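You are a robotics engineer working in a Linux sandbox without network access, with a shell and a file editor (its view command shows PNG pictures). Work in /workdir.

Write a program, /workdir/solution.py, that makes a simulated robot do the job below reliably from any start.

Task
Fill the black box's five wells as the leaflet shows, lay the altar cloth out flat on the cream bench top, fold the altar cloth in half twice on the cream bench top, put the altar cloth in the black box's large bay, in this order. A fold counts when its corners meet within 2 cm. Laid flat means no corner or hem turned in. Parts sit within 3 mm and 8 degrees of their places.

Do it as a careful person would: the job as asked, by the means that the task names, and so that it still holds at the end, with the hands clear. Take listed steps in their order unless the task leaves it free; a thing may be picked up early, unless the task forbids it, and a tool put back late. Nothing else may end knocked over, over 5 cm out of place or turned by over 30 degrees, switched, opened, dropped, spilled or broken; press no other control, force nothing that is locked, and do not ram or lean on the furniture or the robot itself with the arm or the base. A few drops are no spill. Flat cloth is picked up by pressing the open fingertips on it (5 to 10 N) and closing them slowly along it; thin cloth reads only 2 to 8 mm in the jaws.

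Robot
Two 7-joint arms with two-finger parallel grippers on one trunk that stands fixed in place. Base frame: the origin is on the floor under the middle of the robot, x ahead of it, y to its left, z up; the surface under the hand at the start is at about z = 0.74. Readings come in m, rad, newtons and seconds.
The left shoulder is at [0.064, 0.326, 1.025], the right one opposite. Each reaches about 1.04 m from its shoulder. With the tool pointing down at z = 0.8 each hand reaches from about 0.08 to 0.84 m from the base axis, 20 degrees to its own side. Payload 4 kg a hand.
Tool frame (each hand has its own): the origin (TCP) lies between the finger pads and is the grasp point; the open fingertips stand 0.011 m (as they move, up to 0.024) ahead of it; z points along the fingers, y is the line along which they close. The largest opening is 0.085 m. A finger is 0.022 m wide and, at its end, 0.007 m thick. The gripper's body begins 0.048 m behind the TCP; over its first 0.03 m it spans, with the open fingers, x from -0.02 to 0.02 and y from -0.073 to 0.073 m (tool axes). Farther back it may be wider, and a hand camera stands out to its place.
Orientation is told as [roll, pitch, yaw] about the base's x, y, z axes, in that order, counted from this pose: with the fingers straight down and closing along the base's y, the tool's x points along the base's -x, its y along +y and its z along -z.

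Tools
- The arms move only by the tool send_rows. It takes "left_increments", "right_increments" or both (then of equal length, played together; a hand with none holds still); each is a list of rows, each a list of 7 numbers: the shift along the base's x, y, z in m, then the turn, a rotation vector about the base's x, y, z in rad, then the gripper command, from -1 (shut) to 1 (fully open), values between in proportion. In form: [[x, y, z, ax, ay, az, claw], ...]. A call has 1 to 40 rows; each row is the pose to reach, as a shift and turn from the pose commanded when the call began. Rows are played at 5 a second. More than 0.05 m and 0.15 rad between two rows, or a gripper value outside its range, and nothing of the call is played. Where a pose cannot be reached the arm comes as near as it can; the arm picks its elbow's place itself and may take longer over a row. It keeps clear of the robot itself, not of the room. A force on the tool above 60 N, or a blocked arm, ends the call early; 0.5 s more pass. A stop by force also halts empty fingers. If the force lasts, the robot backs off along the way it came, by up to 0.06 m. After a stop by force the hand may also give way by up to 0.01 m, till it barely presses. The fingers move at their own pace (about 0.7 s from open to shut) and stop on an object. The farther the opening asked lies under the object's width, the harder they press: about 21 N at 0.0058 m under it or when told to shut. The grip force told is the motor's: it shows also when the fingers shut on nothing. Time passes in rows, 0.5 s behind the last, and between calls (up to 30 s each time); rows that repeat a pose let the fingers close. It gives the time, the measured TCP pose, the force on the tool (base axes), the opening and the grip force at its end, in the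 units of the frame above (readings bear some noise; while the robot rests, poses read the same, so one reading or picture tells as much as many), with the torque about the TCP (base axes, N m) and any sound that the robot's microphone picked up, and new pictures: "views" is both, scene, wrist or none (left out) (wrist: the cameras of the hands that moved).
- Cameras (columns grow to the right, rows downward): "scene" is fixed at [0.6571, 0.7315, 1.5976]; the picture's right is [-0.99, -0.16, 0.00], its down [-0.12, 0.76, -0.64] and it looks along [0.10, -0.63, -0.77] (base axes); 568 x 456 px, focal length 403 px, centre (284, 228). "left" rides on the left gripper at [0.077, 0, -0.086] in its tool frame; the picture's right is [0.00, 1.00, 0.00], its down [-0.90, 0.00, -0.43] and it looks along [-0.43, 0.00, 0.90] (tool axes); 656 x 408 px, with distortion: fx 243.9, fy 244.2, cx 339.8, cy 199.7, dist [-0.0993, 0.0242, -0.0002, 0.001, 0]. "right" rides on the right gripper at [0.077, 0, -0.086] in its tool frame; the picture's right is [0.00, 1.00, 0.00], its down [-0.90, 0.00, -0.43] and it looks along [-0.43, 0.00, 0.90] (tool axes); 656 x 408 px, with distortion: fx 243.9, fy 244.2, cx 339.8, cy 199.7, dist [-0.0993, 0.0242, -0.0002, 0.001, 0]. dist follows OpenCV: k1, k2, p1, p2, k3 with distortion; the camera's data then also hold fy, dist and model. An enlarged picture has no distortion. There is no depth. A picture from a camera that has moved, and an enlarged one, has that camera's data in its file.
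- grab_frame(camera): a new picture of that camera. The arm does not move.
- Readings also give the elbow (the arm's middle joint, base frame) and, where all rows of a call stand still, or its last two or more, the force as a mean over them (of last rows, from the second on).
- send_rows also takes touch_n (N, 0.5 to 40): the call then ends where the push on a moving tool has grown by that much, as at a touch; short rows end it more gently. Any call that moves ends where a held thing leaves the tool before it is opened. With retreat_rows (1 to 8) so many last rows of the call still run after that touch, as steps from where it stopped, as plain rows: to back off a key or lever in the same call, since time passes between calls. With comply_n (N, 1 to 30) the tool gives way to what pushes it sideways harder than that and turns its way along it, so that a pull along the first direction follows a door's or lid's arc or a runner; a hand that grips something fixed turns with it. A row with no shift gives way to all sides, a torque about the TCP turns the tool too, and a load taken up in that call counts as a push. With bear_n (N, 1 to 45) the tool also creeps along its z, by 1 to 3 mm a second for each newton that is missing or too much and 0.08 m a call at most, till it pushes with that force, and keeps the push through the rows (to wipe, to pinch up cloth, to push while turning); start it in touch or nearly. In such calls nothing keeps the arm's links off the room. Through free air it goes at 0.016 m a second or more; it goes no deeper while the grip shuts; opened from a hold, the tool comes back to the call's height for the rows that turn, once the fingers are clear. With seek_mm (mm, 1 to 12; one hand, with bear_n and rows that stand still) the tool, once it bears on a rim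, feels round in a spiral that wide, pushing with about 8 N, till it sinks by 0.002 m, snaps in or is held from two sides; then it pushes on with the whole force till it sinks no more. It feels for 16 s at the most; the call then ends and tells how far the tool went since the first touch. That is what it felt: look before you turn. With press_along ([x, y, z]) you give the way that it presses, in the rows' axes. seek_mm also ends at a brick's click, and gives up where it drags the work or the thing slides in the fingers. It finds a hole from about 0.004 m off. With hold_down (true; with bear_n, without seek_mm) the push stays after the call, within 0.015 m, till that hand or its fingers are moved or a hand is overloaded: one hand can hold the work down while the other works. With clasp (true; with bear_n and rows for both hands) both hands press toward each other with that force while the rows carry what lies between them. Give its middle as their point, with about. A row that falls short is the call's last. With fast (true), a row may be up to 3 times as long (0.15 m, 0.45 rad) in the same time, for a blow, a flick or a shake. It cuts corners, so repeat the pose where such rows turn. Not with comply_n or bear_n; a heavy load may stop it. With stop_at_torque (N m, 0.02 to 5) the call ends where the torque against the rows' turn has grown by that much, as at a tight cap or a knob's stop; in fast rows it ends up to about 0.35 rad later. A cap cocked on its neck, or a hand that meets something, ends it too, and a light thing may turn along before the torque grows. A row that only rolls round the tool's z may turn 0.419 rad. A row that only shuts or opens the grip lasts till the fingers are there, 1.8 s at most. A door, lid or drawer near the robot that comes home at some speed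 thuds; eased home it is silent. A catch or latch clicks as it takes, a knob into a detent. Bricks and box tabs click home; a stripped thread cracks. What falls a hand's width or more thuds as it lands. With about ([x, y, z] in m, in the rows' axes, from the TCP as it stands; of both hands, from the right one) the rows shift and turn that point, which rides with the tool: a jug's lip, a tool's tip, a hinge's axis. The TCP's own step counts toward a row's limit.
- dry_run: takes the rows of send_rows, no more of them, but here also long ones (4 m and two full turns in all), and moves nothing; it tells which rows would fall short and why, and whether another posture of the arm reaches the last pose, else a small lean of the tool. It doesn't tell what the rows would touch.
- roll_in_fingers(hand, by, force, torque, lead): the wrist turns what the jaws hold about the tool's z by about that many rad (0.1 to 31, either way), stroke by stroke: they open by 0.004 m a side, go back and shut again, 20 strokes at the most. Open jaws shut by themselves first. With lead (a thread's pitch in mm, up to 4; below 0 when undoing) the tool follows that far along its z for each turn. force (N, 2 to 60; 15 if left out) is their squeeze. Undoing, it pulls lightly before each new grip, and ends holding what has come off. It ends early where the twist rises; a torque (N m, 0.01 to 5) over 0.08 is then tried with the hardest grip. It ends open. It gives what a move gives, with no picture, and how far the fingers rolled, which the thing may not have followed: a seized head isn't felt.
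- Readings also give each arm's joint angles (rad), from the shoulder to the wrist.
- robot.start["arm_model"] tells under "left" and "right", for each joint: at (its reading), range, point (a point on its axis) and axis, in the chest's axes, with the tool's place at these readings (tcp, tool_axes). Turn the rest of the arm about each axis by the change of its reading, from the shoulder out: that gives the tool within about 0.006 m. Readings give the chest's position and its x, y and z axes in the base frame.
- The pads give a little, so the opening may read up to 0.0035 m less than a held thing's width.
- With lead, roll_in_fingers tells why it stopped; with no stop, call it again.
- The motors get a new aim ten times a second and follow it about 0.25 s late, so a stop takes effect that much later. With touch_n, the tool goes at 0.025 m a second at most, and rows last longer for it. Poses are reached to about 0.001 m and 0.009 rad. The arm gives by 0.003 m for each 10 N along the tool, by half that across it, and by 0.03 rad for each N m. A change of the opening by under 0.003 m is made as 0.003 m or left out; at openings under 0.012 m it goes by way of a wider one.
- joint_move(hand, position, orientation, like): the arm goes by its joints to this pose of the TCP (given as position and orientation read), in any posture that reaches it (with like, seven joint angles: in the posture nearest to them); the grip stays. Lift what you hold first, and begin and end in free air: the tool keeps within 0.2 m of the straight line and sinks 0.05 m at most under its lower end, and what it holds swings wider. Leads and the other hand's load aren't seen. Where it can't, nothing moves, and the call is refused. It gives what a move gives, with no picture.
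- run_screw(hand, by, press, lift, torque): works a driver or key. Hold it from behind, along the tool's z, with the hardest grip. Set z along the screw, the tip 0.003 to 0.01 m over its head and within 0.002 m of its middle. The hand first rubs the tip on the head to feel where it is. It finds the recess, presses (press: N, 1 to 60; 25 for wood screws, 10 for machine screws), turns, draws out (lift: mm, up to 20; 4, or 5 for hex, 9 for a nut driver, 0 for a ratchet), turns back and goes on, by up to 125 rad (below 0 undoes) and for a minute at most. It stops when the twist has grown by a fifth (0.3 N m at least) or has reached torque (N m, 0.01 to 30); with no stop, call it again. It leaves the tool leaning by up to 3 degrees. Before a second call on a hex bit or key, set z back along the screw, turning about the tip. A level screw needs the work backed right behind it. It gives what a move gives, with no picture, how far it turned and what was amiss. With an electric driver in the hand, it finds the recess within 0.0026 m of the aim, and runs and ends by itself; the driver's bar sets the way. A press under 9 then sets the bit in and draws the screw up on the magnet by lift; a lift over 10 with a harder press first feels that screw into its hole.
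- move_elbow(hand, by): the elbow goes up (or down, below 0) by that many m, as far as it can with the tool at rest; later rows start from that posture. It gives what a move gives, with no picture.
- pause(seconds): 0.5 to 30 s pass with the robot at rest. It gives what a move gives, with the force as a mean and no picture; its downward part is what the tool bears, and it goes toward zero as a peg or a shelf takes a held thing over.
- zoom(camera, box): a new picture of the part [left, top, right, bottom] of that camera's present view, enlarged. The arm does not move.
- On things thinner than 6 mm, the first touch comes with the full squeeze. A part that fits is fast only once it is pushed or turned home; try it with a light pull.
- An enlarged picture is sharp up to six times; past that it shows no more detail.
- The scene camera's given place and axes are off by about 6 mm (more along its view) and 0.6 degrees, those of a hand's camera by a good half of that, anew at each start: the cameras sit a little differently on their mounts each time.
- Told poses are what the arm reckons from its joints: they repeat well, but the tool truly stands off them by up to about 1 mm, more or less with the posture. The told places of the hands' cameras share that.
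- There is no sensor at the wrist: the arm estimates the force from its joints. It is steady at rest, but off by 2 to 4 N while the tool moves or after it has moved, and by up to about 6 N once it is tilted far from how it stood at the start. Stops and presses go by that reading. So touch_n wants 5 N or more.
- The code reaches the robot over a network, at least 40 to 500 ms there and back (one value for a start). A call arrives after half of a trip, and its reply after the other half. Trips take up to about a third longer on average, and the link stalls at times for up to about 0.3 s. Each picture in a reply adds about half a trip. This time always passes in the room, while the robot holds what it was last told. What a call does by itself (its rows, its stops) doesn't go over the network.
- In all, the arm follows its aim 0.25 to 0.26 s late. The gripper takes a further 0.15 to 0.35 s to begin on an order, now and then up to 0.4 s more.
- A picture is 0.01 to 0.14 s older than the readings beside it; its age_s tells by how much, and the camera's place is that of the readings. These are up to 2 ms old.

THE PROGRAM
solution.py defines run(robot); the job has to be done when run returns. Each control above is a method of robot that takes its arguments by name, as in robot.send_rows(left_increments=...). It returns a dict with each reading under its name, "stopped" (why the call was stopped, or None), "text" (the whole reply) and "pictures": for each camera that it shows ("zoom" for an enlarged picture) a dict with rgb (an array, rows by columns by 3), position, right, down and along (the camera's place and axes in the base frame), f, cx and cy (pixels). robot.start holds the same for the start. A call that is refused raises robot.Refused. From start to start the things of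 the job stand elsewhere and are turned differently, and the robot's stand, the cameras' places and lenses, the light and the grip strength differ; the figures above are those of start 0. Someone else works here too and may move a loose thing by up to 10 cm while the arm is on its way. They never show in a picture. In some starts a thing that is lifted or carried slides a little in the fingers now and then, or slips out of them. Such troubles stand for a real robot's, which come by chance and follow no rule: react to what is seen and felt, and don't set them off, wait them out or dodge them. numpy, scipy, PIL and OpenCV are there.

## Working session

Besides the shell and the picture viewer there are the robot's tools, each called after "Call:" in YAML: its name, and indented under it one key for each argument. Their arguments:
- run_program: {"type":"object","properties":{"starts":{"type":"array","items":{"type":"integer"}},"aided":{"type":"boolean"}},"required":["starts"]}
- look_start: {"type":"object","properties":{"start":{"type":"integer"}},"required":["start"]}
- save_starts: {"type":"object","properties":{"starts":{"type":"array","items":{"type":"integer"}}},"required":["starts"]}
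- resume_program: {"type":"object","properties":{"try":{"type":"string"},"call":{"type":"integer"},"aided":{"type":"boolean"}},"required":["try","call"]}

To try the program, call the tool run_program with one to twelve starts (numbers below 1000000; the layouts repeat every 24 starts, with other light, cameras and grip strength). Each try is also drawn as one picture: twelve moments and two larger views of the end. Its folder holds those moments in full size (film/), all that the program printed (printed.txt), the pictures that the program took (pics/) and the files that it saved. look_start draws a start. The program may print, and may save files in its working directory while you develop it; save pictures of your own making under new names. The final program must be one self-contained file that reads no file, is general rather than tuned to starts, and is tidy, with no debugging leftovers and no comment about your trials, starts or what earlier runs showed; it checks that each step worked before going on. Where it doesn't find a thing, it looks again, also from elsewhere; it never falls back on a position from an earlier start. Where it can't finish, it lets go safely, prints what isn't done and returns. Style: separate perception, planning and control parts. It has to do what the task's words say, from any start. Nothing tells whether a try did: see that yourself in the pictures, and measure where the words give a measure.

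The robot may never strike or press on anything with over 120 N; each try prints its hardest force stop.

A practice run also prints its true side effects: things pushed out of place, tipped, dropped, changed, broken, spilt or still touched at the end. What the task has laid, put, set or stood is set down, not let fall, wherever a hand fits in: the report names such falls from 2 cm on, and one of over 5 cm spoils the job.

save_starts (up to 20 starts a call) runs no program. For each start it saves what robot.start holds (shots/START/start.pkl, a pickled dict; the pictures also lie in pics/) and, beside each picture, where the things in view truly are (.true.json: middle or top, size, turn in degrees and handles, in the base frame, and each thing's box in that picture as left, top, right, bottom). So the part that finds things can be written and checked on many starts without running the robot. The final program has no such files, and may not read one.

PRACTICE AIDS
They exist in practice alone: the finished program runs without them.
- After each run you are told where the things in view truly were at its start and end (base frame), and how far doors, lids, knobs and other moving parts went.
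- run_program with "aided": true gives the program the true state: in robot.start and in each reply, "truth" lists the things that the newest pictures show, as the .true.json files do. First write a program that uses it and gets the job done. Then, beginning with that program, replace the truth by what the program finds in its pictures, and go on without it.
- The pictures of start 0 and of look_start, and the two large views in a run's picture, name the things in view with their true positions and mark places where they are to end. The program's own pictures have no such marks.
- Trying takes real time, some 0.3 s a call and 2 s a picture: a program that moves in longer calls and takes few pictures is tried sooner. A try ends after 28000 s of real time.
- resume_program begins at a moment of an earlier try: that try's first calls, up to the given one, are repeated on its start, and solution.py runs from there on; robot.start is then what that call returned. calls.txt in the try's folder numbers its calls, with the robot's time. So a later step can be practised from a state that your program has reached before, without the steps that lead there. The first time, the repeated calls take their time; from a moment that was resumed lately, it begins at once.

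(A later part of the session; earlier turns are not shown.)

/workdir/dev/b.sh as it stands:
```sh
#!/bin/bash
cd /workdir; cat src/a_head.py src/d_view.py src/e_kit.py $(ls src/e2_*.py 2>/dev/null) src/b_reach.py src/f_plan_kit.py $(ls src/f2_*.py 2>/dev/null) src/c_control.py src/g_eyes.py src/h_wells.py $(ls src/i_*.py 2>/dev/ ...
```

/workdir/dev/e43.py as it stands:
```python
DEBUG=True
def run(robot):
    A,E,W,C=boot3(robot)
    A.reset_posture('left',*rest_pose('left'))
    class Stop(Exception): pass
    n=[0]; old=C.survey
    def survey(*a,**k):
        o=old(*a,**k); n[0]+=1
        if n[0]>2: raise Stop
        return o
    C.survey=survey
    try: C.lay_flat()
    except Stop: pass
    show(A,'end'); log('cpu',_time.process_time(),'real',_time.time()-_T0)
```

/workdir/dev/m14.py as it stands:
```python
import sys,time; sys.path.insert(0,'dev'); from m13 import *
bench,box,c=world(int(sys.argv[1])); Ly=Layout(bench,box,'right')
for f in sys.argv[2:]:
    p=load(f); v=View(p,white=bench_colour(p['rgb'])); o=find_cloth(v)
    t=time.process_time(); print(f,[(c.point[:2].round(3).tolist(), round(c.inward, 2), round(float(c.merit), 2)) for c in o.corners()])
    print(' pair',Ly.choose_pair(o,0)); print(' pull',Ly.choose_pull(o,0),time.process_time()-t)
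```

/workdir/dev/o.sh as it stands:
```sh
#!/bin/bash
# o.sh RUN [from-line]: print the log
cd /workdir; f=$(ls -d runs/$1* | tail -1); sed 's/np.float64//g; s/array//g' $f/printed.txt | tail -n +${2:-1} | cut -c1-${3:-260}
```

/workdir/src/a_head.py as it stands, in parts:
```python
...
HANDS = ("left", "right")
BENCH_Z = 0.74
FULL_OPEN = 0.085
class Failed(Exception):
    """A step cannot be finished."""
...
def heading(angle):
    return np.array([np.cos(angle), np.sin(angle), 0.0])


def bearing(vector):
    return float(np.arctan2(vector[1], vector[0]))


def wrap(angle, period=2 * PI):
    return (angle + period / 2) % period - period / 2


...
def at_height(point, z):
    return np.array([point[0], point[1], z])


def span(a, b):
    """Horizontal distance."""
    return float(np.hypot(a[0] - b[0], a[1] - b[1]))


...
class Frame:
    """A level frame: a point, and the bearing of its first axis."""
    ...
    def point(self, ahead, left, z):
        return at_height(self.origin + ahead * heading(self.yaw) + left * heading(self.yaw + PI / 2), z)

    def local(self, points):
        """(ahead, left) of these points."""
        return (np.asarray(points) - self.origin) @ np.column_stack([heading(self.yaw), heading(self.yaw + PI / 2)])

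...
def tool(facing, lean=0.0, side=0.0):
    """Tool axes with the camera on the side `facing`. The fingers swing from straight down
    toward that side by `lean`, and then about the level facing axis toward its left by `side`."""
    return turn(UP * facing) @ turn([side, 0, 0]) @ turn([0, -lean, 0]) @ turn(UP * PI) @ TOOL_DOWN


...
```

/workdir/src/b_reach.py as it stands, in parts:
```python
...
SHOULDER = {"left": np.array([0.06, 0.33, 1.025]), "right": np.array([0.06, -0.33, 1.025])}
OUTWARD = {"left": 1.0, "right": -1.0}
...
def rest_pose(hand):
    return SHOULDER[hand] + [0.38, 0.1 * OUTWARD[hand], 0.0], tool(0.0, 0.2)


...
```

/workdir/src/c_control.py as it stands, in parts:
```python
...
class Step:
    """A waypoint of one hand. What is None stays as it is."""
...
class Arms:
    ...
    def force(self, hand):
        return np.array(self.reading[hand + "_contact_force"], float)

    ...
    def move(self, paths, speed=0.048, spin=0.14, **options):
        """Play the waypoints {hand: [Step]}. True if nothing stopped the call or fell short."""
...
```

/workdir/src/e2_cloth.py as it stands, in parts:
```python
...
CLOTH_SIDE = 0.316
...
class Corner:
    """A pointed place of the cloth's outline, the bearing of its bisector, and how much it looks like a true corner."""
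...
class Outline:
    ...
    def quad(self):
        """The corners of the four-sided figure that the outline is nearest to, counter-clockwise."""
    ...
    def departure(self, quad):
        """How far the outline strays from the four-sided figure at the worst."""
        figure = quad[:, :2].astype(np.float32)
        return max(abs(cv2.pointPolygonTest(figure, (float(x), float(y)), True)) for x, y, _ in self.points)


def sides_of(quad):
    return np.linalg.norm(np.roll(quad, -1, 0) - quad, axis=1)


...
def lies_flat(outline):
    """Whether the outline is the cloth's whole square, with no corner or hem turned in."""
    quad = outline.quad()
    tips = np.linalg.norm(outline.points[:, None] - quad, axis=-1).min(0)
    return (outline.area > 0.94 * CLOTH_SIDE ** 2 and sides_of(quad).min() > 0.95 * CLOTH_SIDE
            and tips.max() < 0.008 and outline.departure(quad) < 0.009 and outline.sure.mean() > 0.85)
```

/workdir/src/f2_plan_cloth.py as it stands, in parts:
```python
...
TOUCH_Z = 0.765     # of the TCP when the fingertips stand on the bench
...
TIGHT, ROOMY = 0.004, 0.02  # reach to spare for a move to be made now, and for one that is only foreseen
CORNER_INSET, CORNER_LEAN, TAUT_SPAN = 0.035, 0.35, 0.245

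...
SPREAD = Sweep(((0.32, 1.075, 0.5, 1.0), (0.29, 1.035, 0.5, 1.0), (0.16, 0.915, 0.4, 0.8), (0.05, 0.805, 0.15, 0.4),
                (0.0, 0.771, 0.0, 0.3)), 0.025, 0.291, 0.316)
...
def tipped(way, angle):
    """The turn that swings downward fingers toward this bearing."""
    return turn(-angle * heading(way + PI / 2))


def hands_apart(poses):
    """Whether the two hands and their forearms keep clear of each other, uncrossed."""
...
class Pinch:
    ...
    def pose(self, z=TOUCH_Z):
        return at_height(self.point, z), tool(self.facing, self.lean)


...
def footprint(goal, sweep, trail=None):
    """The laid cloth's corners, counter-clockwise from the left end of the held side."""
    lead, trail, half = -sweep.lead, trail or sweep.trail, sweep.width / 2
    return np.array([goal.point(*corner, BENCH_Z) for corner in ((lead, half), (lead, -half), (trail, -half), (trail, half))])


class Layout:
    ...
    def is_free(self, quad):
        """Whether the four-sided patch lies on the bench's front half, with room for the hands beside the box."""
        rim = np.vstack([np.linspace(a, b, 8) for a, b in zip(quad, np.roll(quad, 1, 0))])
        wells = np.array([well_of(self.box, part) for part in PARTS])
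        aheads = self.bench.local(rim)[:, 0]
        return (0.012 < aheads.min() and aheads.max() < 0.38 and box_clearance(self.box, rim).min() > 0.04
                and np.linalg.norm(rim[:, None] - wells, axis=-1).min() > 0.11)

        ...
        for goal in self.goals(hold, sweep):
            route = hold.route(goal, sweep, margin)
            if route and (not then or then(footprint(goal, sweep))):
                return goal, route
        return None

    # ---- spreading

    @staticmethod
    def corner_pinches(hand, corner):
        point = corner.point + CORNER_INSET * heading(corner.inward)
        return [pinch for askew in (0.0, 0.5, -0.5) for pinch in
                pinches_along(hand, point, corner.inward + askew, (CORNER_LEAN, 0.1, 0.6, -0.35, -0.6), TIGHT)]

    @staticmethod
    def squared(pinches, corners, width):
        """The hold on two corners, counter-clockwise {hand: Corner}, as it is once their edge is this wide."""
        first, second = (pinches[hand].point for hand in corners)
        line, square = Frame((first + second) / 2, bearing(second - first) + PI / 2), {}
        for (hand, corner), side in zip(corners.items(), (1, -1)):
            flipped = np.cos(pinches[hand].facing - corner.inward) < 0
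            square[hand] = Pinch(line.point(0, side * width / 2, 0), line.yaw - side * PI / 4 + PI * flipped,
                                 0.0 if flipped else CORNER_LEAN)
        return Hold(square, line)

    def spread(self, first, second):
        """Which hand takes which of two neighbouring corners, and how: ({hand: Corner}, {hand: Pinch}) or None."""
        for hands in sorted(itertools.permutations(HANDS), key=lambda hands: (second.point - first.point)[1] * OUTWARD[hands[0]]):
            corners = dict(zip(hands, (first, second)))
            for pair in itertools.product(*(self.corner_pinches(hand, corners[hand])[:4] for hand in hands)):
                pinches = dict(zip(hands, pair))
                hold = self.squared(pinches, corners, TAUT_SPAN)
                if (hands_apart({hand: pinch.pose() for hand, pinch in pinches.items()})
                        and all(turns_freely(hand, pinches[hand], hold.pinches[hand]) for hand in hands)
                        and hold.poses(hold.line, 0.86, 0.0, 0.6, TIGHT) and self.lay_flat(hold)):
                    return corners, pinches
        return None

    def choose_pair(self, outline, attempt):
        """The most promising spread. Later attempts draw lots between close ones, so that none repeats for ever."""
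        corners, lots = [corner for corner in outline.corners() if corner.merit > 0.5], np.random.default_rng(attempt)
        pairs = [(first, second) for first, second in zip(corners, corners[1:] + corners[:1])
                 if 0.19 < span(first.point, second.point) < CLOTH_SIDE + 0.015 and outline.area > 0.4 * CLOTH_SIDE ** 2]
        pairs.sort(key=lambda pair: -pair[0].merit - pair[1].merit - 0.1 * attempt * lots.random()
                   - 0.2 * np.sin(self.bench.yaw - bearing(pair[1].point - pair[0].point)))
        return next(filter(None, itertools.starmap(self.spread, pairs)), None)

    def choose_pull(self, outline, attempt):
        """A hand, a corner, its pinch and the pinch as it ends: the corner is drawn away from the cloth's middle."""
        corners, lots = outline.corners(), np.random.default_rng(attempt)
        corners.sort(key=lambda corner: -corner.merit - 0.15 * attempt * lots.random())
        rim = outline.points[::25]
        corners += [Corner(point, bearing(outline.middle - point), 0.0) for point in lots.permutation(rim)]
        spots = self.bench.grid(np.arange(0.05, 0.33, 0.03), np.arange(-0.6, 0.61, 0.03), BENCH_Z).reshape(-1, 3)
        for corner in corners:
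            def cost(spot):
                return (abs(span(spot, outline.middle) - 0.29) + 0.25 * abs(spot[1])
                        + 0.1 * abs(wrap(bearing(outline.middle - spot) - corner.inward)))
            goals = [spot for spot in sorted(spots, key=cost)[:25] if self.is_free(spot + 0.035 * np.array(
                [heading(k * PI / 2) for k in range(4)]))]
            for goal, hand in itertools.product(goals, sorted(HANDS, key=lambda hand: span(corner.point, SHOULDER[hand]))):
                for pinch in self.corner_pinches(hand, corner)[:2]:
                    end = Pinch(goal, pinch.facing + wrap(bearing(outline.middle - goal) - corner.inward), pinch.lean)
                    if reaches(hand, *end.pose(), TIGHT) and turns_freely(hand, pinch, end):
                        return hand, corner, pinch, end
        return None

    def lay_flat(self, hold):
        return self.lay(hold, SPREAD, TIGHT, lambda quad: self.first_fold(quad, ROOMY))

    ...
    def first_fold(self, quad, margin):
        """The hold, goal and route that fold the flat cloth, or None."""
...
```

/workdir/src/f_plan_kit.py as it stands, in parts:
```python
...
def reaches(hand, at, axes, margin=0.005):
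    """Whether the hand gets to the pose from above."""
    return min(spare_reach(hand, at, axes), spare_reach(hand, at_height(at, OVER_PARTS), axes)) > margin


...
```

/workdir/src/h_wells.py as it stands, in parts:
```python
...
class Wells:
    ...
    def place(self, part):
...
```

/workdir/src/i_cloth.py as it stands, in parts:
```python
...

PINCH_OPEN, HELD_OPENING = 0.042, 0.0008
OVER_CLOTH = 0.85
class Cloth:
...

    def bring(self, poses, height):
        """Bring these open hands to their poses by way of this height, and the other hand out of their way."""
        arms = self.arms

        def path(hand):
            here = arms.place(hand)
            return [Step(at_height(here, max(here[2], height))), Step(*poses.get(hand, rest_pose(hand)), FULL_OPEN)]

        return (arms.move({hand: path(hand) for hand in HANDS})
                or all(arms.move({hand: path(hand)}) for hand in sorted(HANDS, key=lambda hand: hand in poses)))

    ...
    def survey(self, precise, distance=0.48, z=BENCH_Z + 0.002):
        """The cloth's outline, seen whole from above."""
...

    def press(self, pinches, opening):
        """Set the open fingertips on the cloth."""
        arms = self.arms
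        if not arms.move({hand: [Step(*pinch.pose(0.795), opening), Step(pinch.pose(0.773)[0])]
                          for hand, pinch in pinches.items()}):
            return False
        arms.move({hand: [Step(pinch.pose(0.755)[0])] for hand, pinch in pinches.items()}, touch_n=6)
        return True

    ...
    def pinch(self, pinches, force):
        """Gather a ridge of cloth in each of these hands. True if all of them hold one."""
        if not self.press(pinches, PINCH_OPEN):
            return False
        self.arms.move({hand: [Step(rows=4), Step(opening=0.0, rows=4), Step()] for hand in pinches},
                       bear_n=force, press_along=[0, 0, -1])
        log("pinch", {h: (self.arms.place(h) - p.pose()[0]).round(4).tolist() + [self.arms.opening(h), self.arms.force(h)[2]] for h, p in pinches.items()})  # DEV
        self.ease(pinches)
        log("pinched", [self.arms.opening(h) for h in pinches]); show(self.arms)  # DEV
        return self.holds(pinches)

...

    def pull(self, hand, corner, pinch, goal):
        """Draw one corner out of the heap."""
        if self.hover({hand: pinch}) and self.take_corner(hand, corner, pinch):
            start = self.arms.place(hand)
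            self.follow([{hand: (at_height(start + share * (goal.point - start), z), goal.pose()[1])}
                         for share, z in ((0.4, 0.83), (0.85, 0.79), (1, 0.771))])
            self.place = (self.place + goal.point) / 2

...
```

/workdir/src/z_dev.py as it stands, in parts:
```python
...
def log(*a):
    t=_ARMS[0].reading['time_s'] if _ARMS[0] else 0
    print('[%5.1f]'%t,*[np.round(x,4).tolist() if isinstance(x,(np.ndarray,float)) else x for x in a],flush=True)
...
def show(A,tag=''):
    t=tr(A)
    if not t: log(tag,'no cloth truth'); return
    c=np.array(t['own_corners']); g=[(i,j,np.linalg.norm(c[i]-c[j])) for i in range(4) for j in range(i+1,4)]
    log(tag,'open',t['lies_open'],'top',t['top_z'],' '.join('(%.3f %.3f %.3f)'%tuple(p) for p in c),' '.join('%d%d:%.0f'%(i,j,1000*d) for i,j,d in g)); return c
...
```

```bash
cd /workdir && dev/o.sh 045; cat runs/045_start3/calls.txt | tail -n +82 | tr '\n' ';'; rm -f runs/045_start3/pics/10[0-3]*.png; python3 dev/m12.py 3 'runs/045_start3/pics/1*_[lrz]*' >/dev/null
```

```text
[139.8] survey [0.7328, 0.334, 0.742] area 0.3039 sure 1.0
[139.8] flat? False [0.2169, 0.4714, 0.1435, 0.1826] 0.1028 [([0.847, 0.306], 3.04, (0.69)), ([0.843, 0.381], -2.69, (0.86)), ([0.626, 0.422], -0.61, (0.61)), ([0.645, 0.277], 1.39, (0.91)), ([0.697, 0.231], 0.82, (0.98))]
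[139.8]  open 0.33 top 0.812 (0.628 0.423 0.742) (0.646 0.276 0.741) (0.698 0.228 0.741) (0.849 0.380 0.741) 01:148 02:207 03:225 12:71 13:228 23:214
[143.7] corner left Corner(point=([0.69711186, 0.2306462 , 0.742     ]), inward=0.8151147222403061, merit=(0.9801526059241078)) Corner(point=([0.70015746, 0.23004121, 0.742     ]), inward=0.8372113122547447, merit=(0.9878833664356149))
[155.8] pinch {'left': [0.0009, 0.0008, 0.0022, 0.0027, (8.6)]}
[157.1] pinched [0.0027]
[157.1]  open 0.32 top 0.811 (0.628 0.424 0.742) (0.645 0.276 0.741) (0.708 0.238 0.775) (0.868 0.351 0.741) 01:149 02:205 03:251 12:81 13:235 23:199
[162.1] released open 0.64 top 0.779 (0.662 0.444 0.742) (0.553 0.295 0.741) (0.557 0.069 0.755) (0.840 0.188 0.741) 01:185 02:390 03:312 12:226 13:306 23:307
[165.0] survey [0.6768, 0.2431, 0.742] area 0.592 sure 1.0
[165.0] flat? False [0.2836, 0.3024, 0.3006, 0.2641] 0.1134 [([0.658, 0.441], -1.5, (0.96)), ([0.552, 0.295], 0.02, (0.93)), ([0.559, 0.067], 0.94, (0.92)), ([0.834, 0.191], 2.82, (0.94))]
[165.0]  open 0.64 top 0.779 (0.662 0.444 0.742) (0.553 0.295 0.741) (0.557 0.069 0.755) (0.840 0.188 0.741) 01:185 02:390 03:312 12:226 13:306 23:307
[170.0] corner right Corner(point=([0.55860171, 0.06722921, 0.742     ]), inward=0.9433888186787107, merit=(0.9237665586664222)) Corner(point=([0.55860124, 0.06668981, 0.742     ]), inward=0.9006767504503188, merit=(0.9158508092476131))
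[181.4] pinch {'right': [0.0026, -0.0006, 0.003, 0.0027, (9.3)]}
[182.7] pinched [0.0027]
[182.7]  open 0.61 top 0.778 (0.666 0.445 0.741) (0.553 0.295 0.741) (0.563 0.069 0.776) (0.834 0.181 0.741) 01:188 02:391 03:313 12:229 13:303 23:295
[182.7] corner left Corner(point=([0.55188445, 0.29519077, 0.742     ]), inward=0.01648626134836166, merit=(0.9329813864058941)) Corner(point=([0.55494958, 0.29566426, 0.742     ]), inward=0.010763227155379812, merit=(0.7448512202630632))
[194.1] pinch {'left': [0.0006, -0.0026, 0.0024, 0.0027, (8.5)]}
[195.3] pinched [0.0023]
[195.3]  open 0.61 top 0.777 (0.668 0.446 0.741) (0.554 0.297 0.756) (0.563 0.069 0.776) (0.834 0.181 0.741) 01:188 02:393 03:313 12:229 13:303 23:295
[199.4] stretched 0.2372 [([-0.1, -5.5,  2.9]), ([1.4, 5.3, 0.4])] [0.0035, 0.0027]
[199.4]  open 0.56 top 0.865 (0.676 0.428 0.741) (0.573 0.342 0.841) (0.557 0.055 0.865) (0.807 0.143 0.741) 01:167 02:411 03:314 12:288 13:323 23:293
[204.2] hang open 0.17 top 1.072 (0.935 0.128 0.778) (0.886 0.145 1.042) (0.875 -0.139 1.064) (0.915 -0.090 0.805) 01:269 02:396 03:221 12:285 13:335 23:267
[208.7] laid open 0.82 top 0.776 (0.854 0.165 0.741) (0.563 0.144 0.750) (0.566 -0.141 0.776) (0.834 -0.077 0.741) 01:292 02:422 03:243 12:286 13:350 23:278
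[213.8] released open 0.86 top 0.772 (0.854 0.165 0.741) (0.559 0.152 0.741) (0.558 -0.139 0.765) (0.834 -0.077 0.741) 01:295 02:425 03:243 12:292 13:358 23:284
[217.0] survey [0.7125, 0.0134, 0.742] area 0.8403 sure 0.9983
[217.0] end open 0.86 top 0.772 (0.854 0.165 0.741) (0.559 0.152 0.741) (0.558 -0.139 0.765) (0.834 -0.077 0.741) 01:295 02:425 03:243 12:292 13:358 23:284
[217.0] cpu 3.8566 real 327.5919
82 134.4 s grab_frame;83 137.1 s joint_move;84 139.8 s send_rows;85 140.0 s grab_frame;86 140.2 s zoom;87 143.7 s send_rows;88 143.8 s grab_frame;89 146.1 s send_rows;90 147.5 s send_rows;91 155.8 s send_rows;92 157.1 s send_rows;93 159.8 s send_rows;94 162.1 s send_rows;95 165.0 s send_rows;96 165.4 s grab_frame;97 165.7 s zoom;98 170.0 s send_rows;99 170.2 s grab_frame;100 171.8 s send_rows;101 173.1 s send_rows;102 181.4 s send_rows;103 182.7 s send_rows;104 182.9 s grab_frame;105 184.3 s send_rows;106 185.8 s send_rows;107 194.1 s send_rows;108 195.3 s send_rows;109 197.7 s send_rows;110 199.4 s send_rows;111 204.2 s send_rows;112 204.4 s grab_frame;113 204.7 s grab_frame;114 208.7 s send_rows;115 209.0 s grab_frame;116 209.3 s grab_frame;117 213.8 s send_rows;118 217.0 s send_rows;119 217.2 s grab_frame;120 217.6 s zoom;
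```

View /workdir/tmp/a.png

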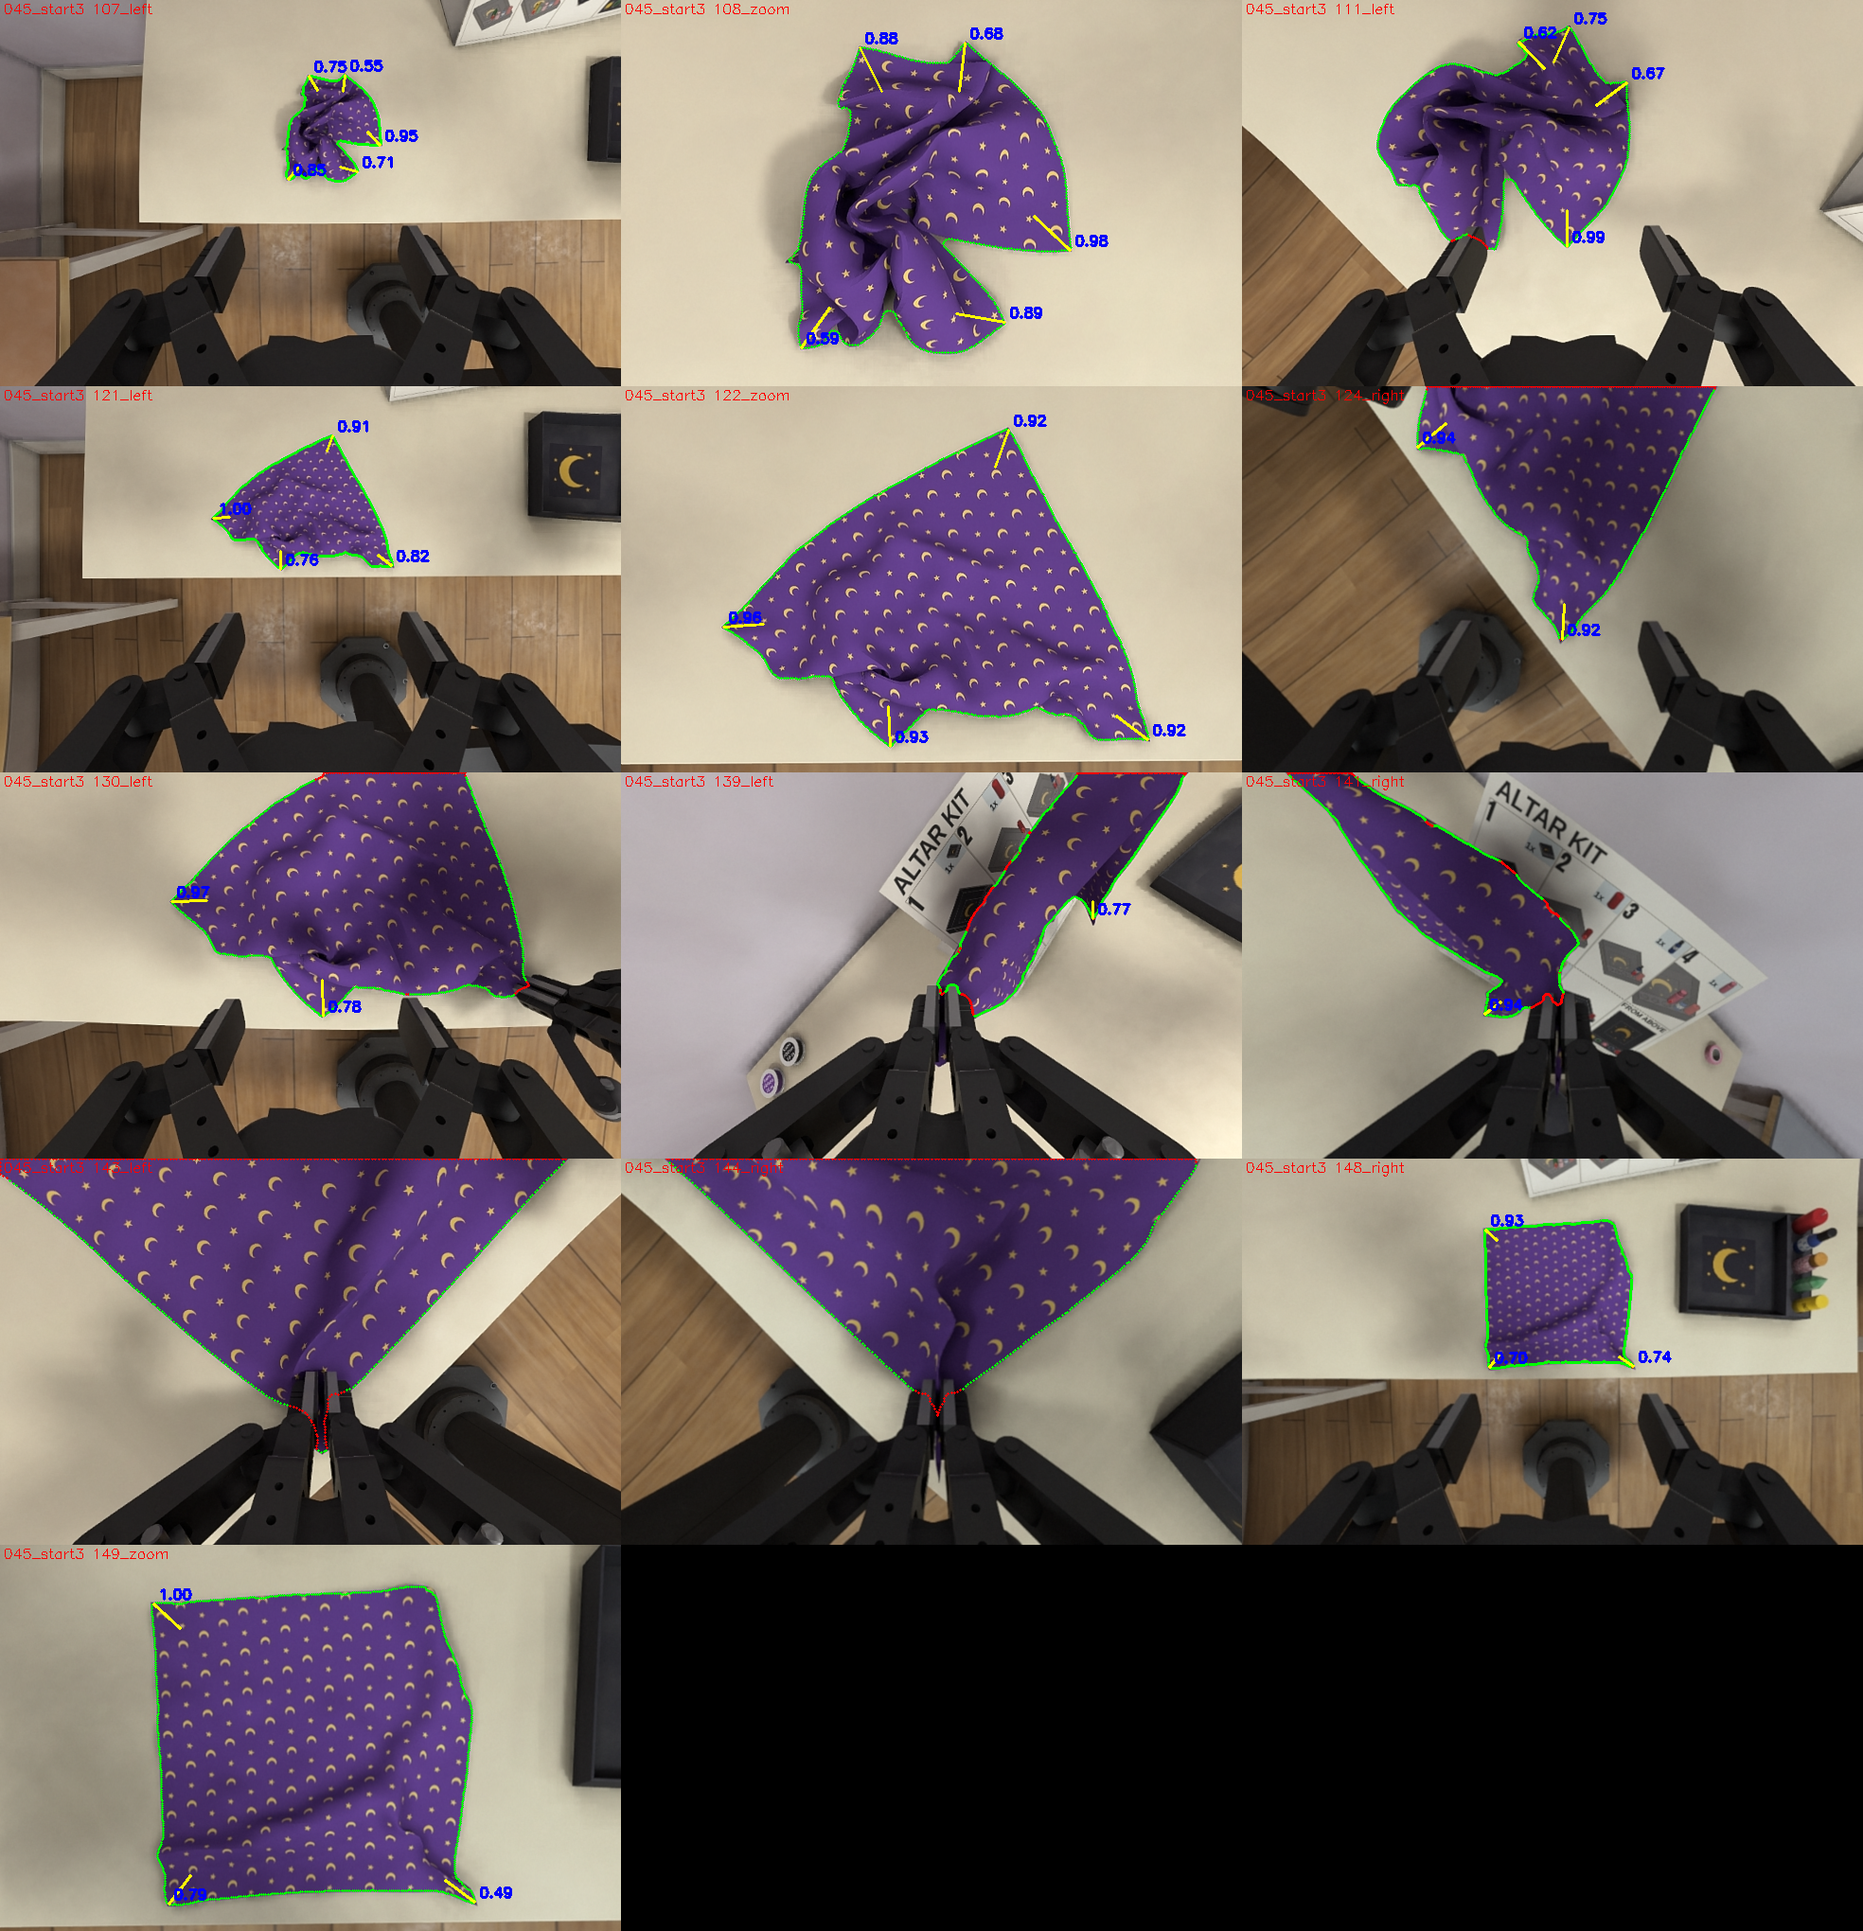

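```bash
cd /workdir && python3 - <<'E'
p='/workdir/src/f2_plan_cloth.py'; s=open(p).read()
old=s[s.index('    def choose_pull'):s.index('    def lay_flat(self, hold)')]
new='''    @staticmethod
    def wipe(hand, corner, goal):
        """The poses that slide the corner under the fingertips until it lies like the goal, or None."""
        ends = [end.point + WIPE_INSET * heading(end.inward) for end in (corner, goal)]
        swing, poses = np.clip(wrap(goal.inward - corner.inward), -1.2, 1.2), []
        for share in np.linspace(0, 1, 4):
            at = at_height((1 - share) * ends[0] + share * ends[1], TOUCH_Z)
            away, facing = bearing(at - SHOULDER[hand]), bearing(ends[0] - SHOULDER[hand]) + (share - 0.5) * swing
            leaning = (tipped(away, lean) @ tool(facing) for lean in (0.2, 0.35, 0.5, 0.65))
            poses.append(next(((at, axes) for axes in leaning if reaches(hand, at, axes, TIGHT)), None))
        return poses if all(poses) else None

    def wipes(self, moves):
        """Hands for the first of these moves (corner, goal) that one can make, and for a second along with it."""
        options = [(hand, self.wipe(hand, *move), move[0]) for move in moves
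                   for hand in sorted(HANDS, key=lambda hand: -OUTWARD[hand] * (move[1].point - moves[0][1].point)[1]
                                      + 0.01 * span(move[1].point, SHOULDER[hand]))]
        options = [option for option in options if option[1]]
        for first, second in itertools.combinations(options, 2):
            if first[2] is options[0][2] and first[2] is not second[2] and first[0] != second[0] and all(
                    hands_apart({first[0]: one, second[0]: other}) for one, other in zip(first[1], second[1])):
                return {first[0]: first[1], second[0]: second[1]}
        return {options[0][0]: options[0][1]} if options else None

    def draw_out(self, outline, corner):
        """The wipe that draws one corner out of the heap, along the bench and clear of its edge."""
        side = np.sign(self.bench.local(corner.point)[1] - self.bench.local(outline.middle)[1])
        for length in (0.3, 0.25, 0.2):
            goal = self.bench.point(0.16, self.bench.local(outline.middle)[1] + side * length, BENCH_Z)
            if self.is_free(np.array([goal, outline.middle])):
                wipes = self.wipes([(corner, Corner(goal, bearing(outline.middle - goal), 1.0))])
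                if wipes:
                    return wipes
        return None

    def square_up(self, corners):
        """The wipes that bring four corners, counter-clockwise, toward a square that can be folded."""
        points = np.array([corner.point for corner in corners])
        near = self.bench.local(points.mean(0))[1]
        for left in sorted(np.arange(-0.6, 0.61, 0.03), key=lambda left: abs(left - near)):
            square = footprint(Frame(self.bench.point(0.03 + SPREAD.lead, left, 0), self.bench.yaw), SPREAD)
            if self.is_free(square) and self.first_fold(square, ROOMY):
                square = min((np.roll(square, k, 0) for k in range(4)), key=lambda goal: ((goal - points) ** 2).sum())
                outward = (square - square.mean(0)) / span(square[0], square.mean(0))
                gains = ((square - points) * outward).sum(1) + 0.3 * np.linalg.norm(square - points, axis=1)
                return self.wipes([(corners[k], Corner(square[k] + 0.006 * outward[k], bearing(-outward[k]), 1.0))
                                   for k in np.argsort(-gains) if gains[k] > -0.01 or gains[k] == gains.max()])
        return None

'''
s=s.replace(old,new).replace("CORNER_INSET, CORNER_LEAN, TAUT_SPAN = 0.035, 0.35, 0.245","CORNER_INSET, CORNER_LEAN, TAUT_SPAN, WIPE_INSET = 0.035, 0.35, 0.245, 0.028")
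open(p,'w').write(s)
p='/workdir/src/i_cloth.py'; s=open(p).read()
s=s.replace('''        if not arms.move({hand: [Step(*pinch.pose(0.795), opening), Step(pinch.pose(0.773)[0])]
                          for hand, pinch in pinches.items()}):
            return False
        arms.move({hand: [Step(pinch.pose(0.755)[0])] for hand, pinch in pinches.items()}, touch_n=6)
''','''        if not arms.move({hand: [Step(at_height(at, 0.81), axes, opening), Step(at_height(at, 0.773))]
                          for hand, (at, axes) in poses.items()}):
            return False
        arms.move({hand: [Step(at_height(at, 0.755))] for hand, (at, _) in poses.items()}, touch_n=6)
''').replace("def press(self, pinches, opening)","def press(self, poses, opening)").replace("if not self.press(pinches, PINCH_OPEN):","if not self.press({hand: pinch.pose() for hand, pinch in pinches.items()}, PINCH_OPEN):")
old=s[s.index('    def pull('):]
new='''    def wipe(self, wipes):
        """Slide corners over the bench under the fingertips."""
        arms, starts = self.arms, {hand: poses[0] for hand, poses in wipes.items()}
        log("wipe", {h: (p[0][0][:2].round(3).tolist(), p[-1][0][:2].round(3).tolist()) for h, p in wipes.items()})  # DEV
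        if (self.bring({hand: (at_height(at, OVER_CLOTH), axes) for hand, (at, axes) in starts.items()}, OVER_CLOTH, WIPE_OPEN)
                and self.press(starts, WIPE_OPEN)):
            arms.move({hand: [Step(rows=3)] + [Step(at_height(at, arms.place(hand)[2]), axes) for at, axes in poses[1:]]
                       for hand, poses in wipes.items()}, speed=0.02, bear_n=7, press_along=[0, 0, -1])
            log("wiped", {h: (arms.place(h) - p[-1][0]).round(4).tolist() + arms.force(h).tolist() for h, p in wipes.items()}); show(arms)  # DEV
            self.place = self.place + np.mean([poses[-1][0] - poses[0][0] for poses in wipes.values()], 0) / 2

    def lay_flat(self):
        """Returns the cloth's outline once it lies flat where it can be folded."""
        area = 0.0
        for attempt in range(12):
            outline = self.survey(precise=area > 0.6)
            if area <= 0.6 and lies_flat(outline):
                outline = self.survey(precise=True)
            area, layout = outline.area / CLOTH_SIDE ** 2, self.layout
            log("flat?", lies_flat(outline), sides_of(outline.quad()), outline.departure(outline.quad()), [(c.point[:2].round(3).tolist(), round(c.inward, 2), round(c.merit, 2)) for c in outline.corners()]); show(self.arms)  # DEV
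            if lies_flat(outline) and layout.first_fold(outline.quad(), TIGHT):
                return outline
            best = sorted(outline.corners(), key=lambda corner: -corner.merit)[:4]
            corners = [corner for corner in outline.corners() if any(corner.merit == other.merit for other in best)]
            if area < 0.42:
                self.wipe(layout.draw_out(outline, best[0]))
            else:
                self.wipe(layout.square_up(corners))
        raise Failed("the cloth would not lie flat")
'''
s=s.replace(old,new).replace("PINCH_OPEN, HELD_OPENING = 0.042, 0.0008","PINCH_OPEN, WIPE_OPEN, HELD_OPENING = 0.042, 0.013, 0.0008")
s=s.replace("def bring(self, poses, height):","def bring(self, poses, height, opening=FULL_OPEN):").replace("Step(*poses.get(hand, rest_pose(hand)), FULL_OPEN)]","Step(*poses.get(hand, rest_pose(hand)), opening)]")
open(p,'w').write(s)
p='/workdir/dev/m14.py'; s=open(p).read()
s=s[:s.index("    print(' pair'")]+'''    cs=o.corners(); w=Ly.draw_out(o,max(cs,key=lambda c:c.merit)) if o.area<0.042 else Ly.square_up(cs)
    print(w and {h: (p[0][0][:2].round(3).tolist(), p[-1][0][:2].round(3).tolist()) for h, p in w.items()},time.process_time()-t)
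'''
open(p,'w').write(s)
E
python3 dev/m14.py 3 runs/045_start3/pics/107_left runs/044_start3/pics/120_left runs/044_start3/pics/132_left runs/042_start3/pics/161_right | sed 's/np.float64//g; s/array//g' | cut -c1-420; sed -i 's/n\[0\]>2/n[0]>4/' dev/e43.py; dev/b.sh e43
```

```text
runs/045_start3/pics/107_left [([0.84, 0.379], -2.64, 0.75), ([0.629, 0.42], -0.71, 0.85), ([0.644, 0.28], 1.34, 0.71), ([0.699, 0.234], 0.77, 0.95), ([0.843, 0.304], 2.99, 0.55)]
{'left': ([0.719, 0.254], [0.703, 0.062])} 0.006201162999999843
runs/044_start3/pics/120_left [([0.662, 0.442], -1.56, 1.0), ([0.563, 0.3], -0.02, 0.61), ([0.57, 0.064], 0.9, 0.78), ([0.832, 0.192], 2.81, 0.78)]
{'left': ([0.805, 0.201], [0.87, 0.008]), 'right': ([0.587, 0.086], [0.586, 0.008])} 0.9007272949999998
runs/044_start3/pics/132_left [([0.669, 0.568], -1.46, 0.87), ([0.566, 0.403], -0.08, 0.74), ([0.599, 0.157], 1.2, 0.94), ([0.844, 0.332], 2.96, 0.74)]
{'left': ([0.816, 0.337], [0.87, 0.008]), 'right': ([0.609, 0.184], [0.586, 0.008])} 0.9677003960000001
runs/042_start3/pics/161_right [([0.853, 0.579], -1.84, 0.87), ([0.636, 0.42], -0.32, 0.69), ([0.652, 0.294], 1.13, 0.81), ([0.895, 0.293], 2.09, 0.97)]
{'right': ([0.664, 0.32], [0.586, 0.008])} 0.9763790749999997
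```

```bash
cd /workdir; ls; ls src dev; wc -l src/*; cat dev/b.sh; cat dev/o.sh; cat dev/e43.py; cat dev/e41.py
```

```text
dev
pics
runs
shots
solution.py
src
start0
tmp
dev:
L.py
an.py
b.sh
e1.py
e10.py
e11.py
e12.py
e13.py
e14.py
e15.py
e16.py
e17.py
e18.py
e19.py
e2.py
e20.py
e21.py
e22.py
e23.py
e24.py
e25.py
e26.py
e3.py
e30.py
e31.py
e32.py
e4.py
e40.py
e41.py
e42.py
e43.py
e5.py
e6.py
e7.py
e8.py
e9.py
grid.py
m1.py
m10.py
m11.py
m12.py
m13.py
m14.py
m2.py
m3.py
m4.py
m5.py
m6.py
m7.py
m8.py
m9.py
mont.py
o.sh
sheet.py
x0.py

src:
a_head.py
b_reach.py
c_control.py
d_view.py
e2_cloth.py
e_kit.py
f2_plan_cloth.py
f_plan_kit.py
g_eyes.py
h_wells.py
i_cloth.py
z_dev.py
   88 src/a_head.py
   68 src/b_reach.py
  117 src/c_control.py
  117 src/d_view.py
  115 src/e2_cloth.py
  350 src/e_kit.py
  296 src/f2_plan_cloth.py
  132 src/f_plan_kit.py
   40 src/g_eyes.py
  281 src/h_wells.py
  203 src/i_cloth.py
   33 src/z_dev.py
 1840 total
#!/bin/bash
cd /workdir; cat src/a_head.py src/d_view.py src/e_kit.py $(ls src/e2_*.py 2>/dev/null) src/b_reach.py src/f_plan_kit.py $(ls src/f2_*.py 2>/dev/null) src/c_control.py src/g_eyes.py src/h_wells.py $(ls src/i_*.py 2>/dev/null) src/z_dev.py dev/$1.py > solution.py; python3 -c "import ast;ast.parse(open('solution.py').read())"
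#!/bin/bash
# o.sh RUN [from-line]: print the log
cd /workdir; f=$(ls -d runs/$1* | tail -1); sed 's/np.float64//g; s/array//g' $f/printed.txt | tail -n +${2:-1} | cut -c1-${3:-260}
DEBUG=True
def run(robot):
    A,E,W,C=boot3(robot)
    A.reset_posture('left',*rest_pose('left'))
    class Stop(Exception): pass
    n=[0]; old=C.survey
    def survey(*a,**k):
        o=old(*a,**k); n[0]+=1
        if n[0]>4: raise Stop
        return o
    C.survey=survey
    try: C.lay_flat()
    except Stop: pass
    show(A,'end'); log('cpu',_time.process_time(),'real',_time.time()-_T0)
def run(robot):
    A=Arms(robot); _ARMS[0]=A; E=Eyes(robot,A)
    bench=find_bench([E.view(k,E.lens[k]) for k in HANDS]); log('bench',bench)
    for h in HANDS: A.reset_posture(h,*rest_pose(h))
    Wells(A,E,bench).fill(); log('cpu',_time.process_time(),'real',_time.time()-_T0)
```

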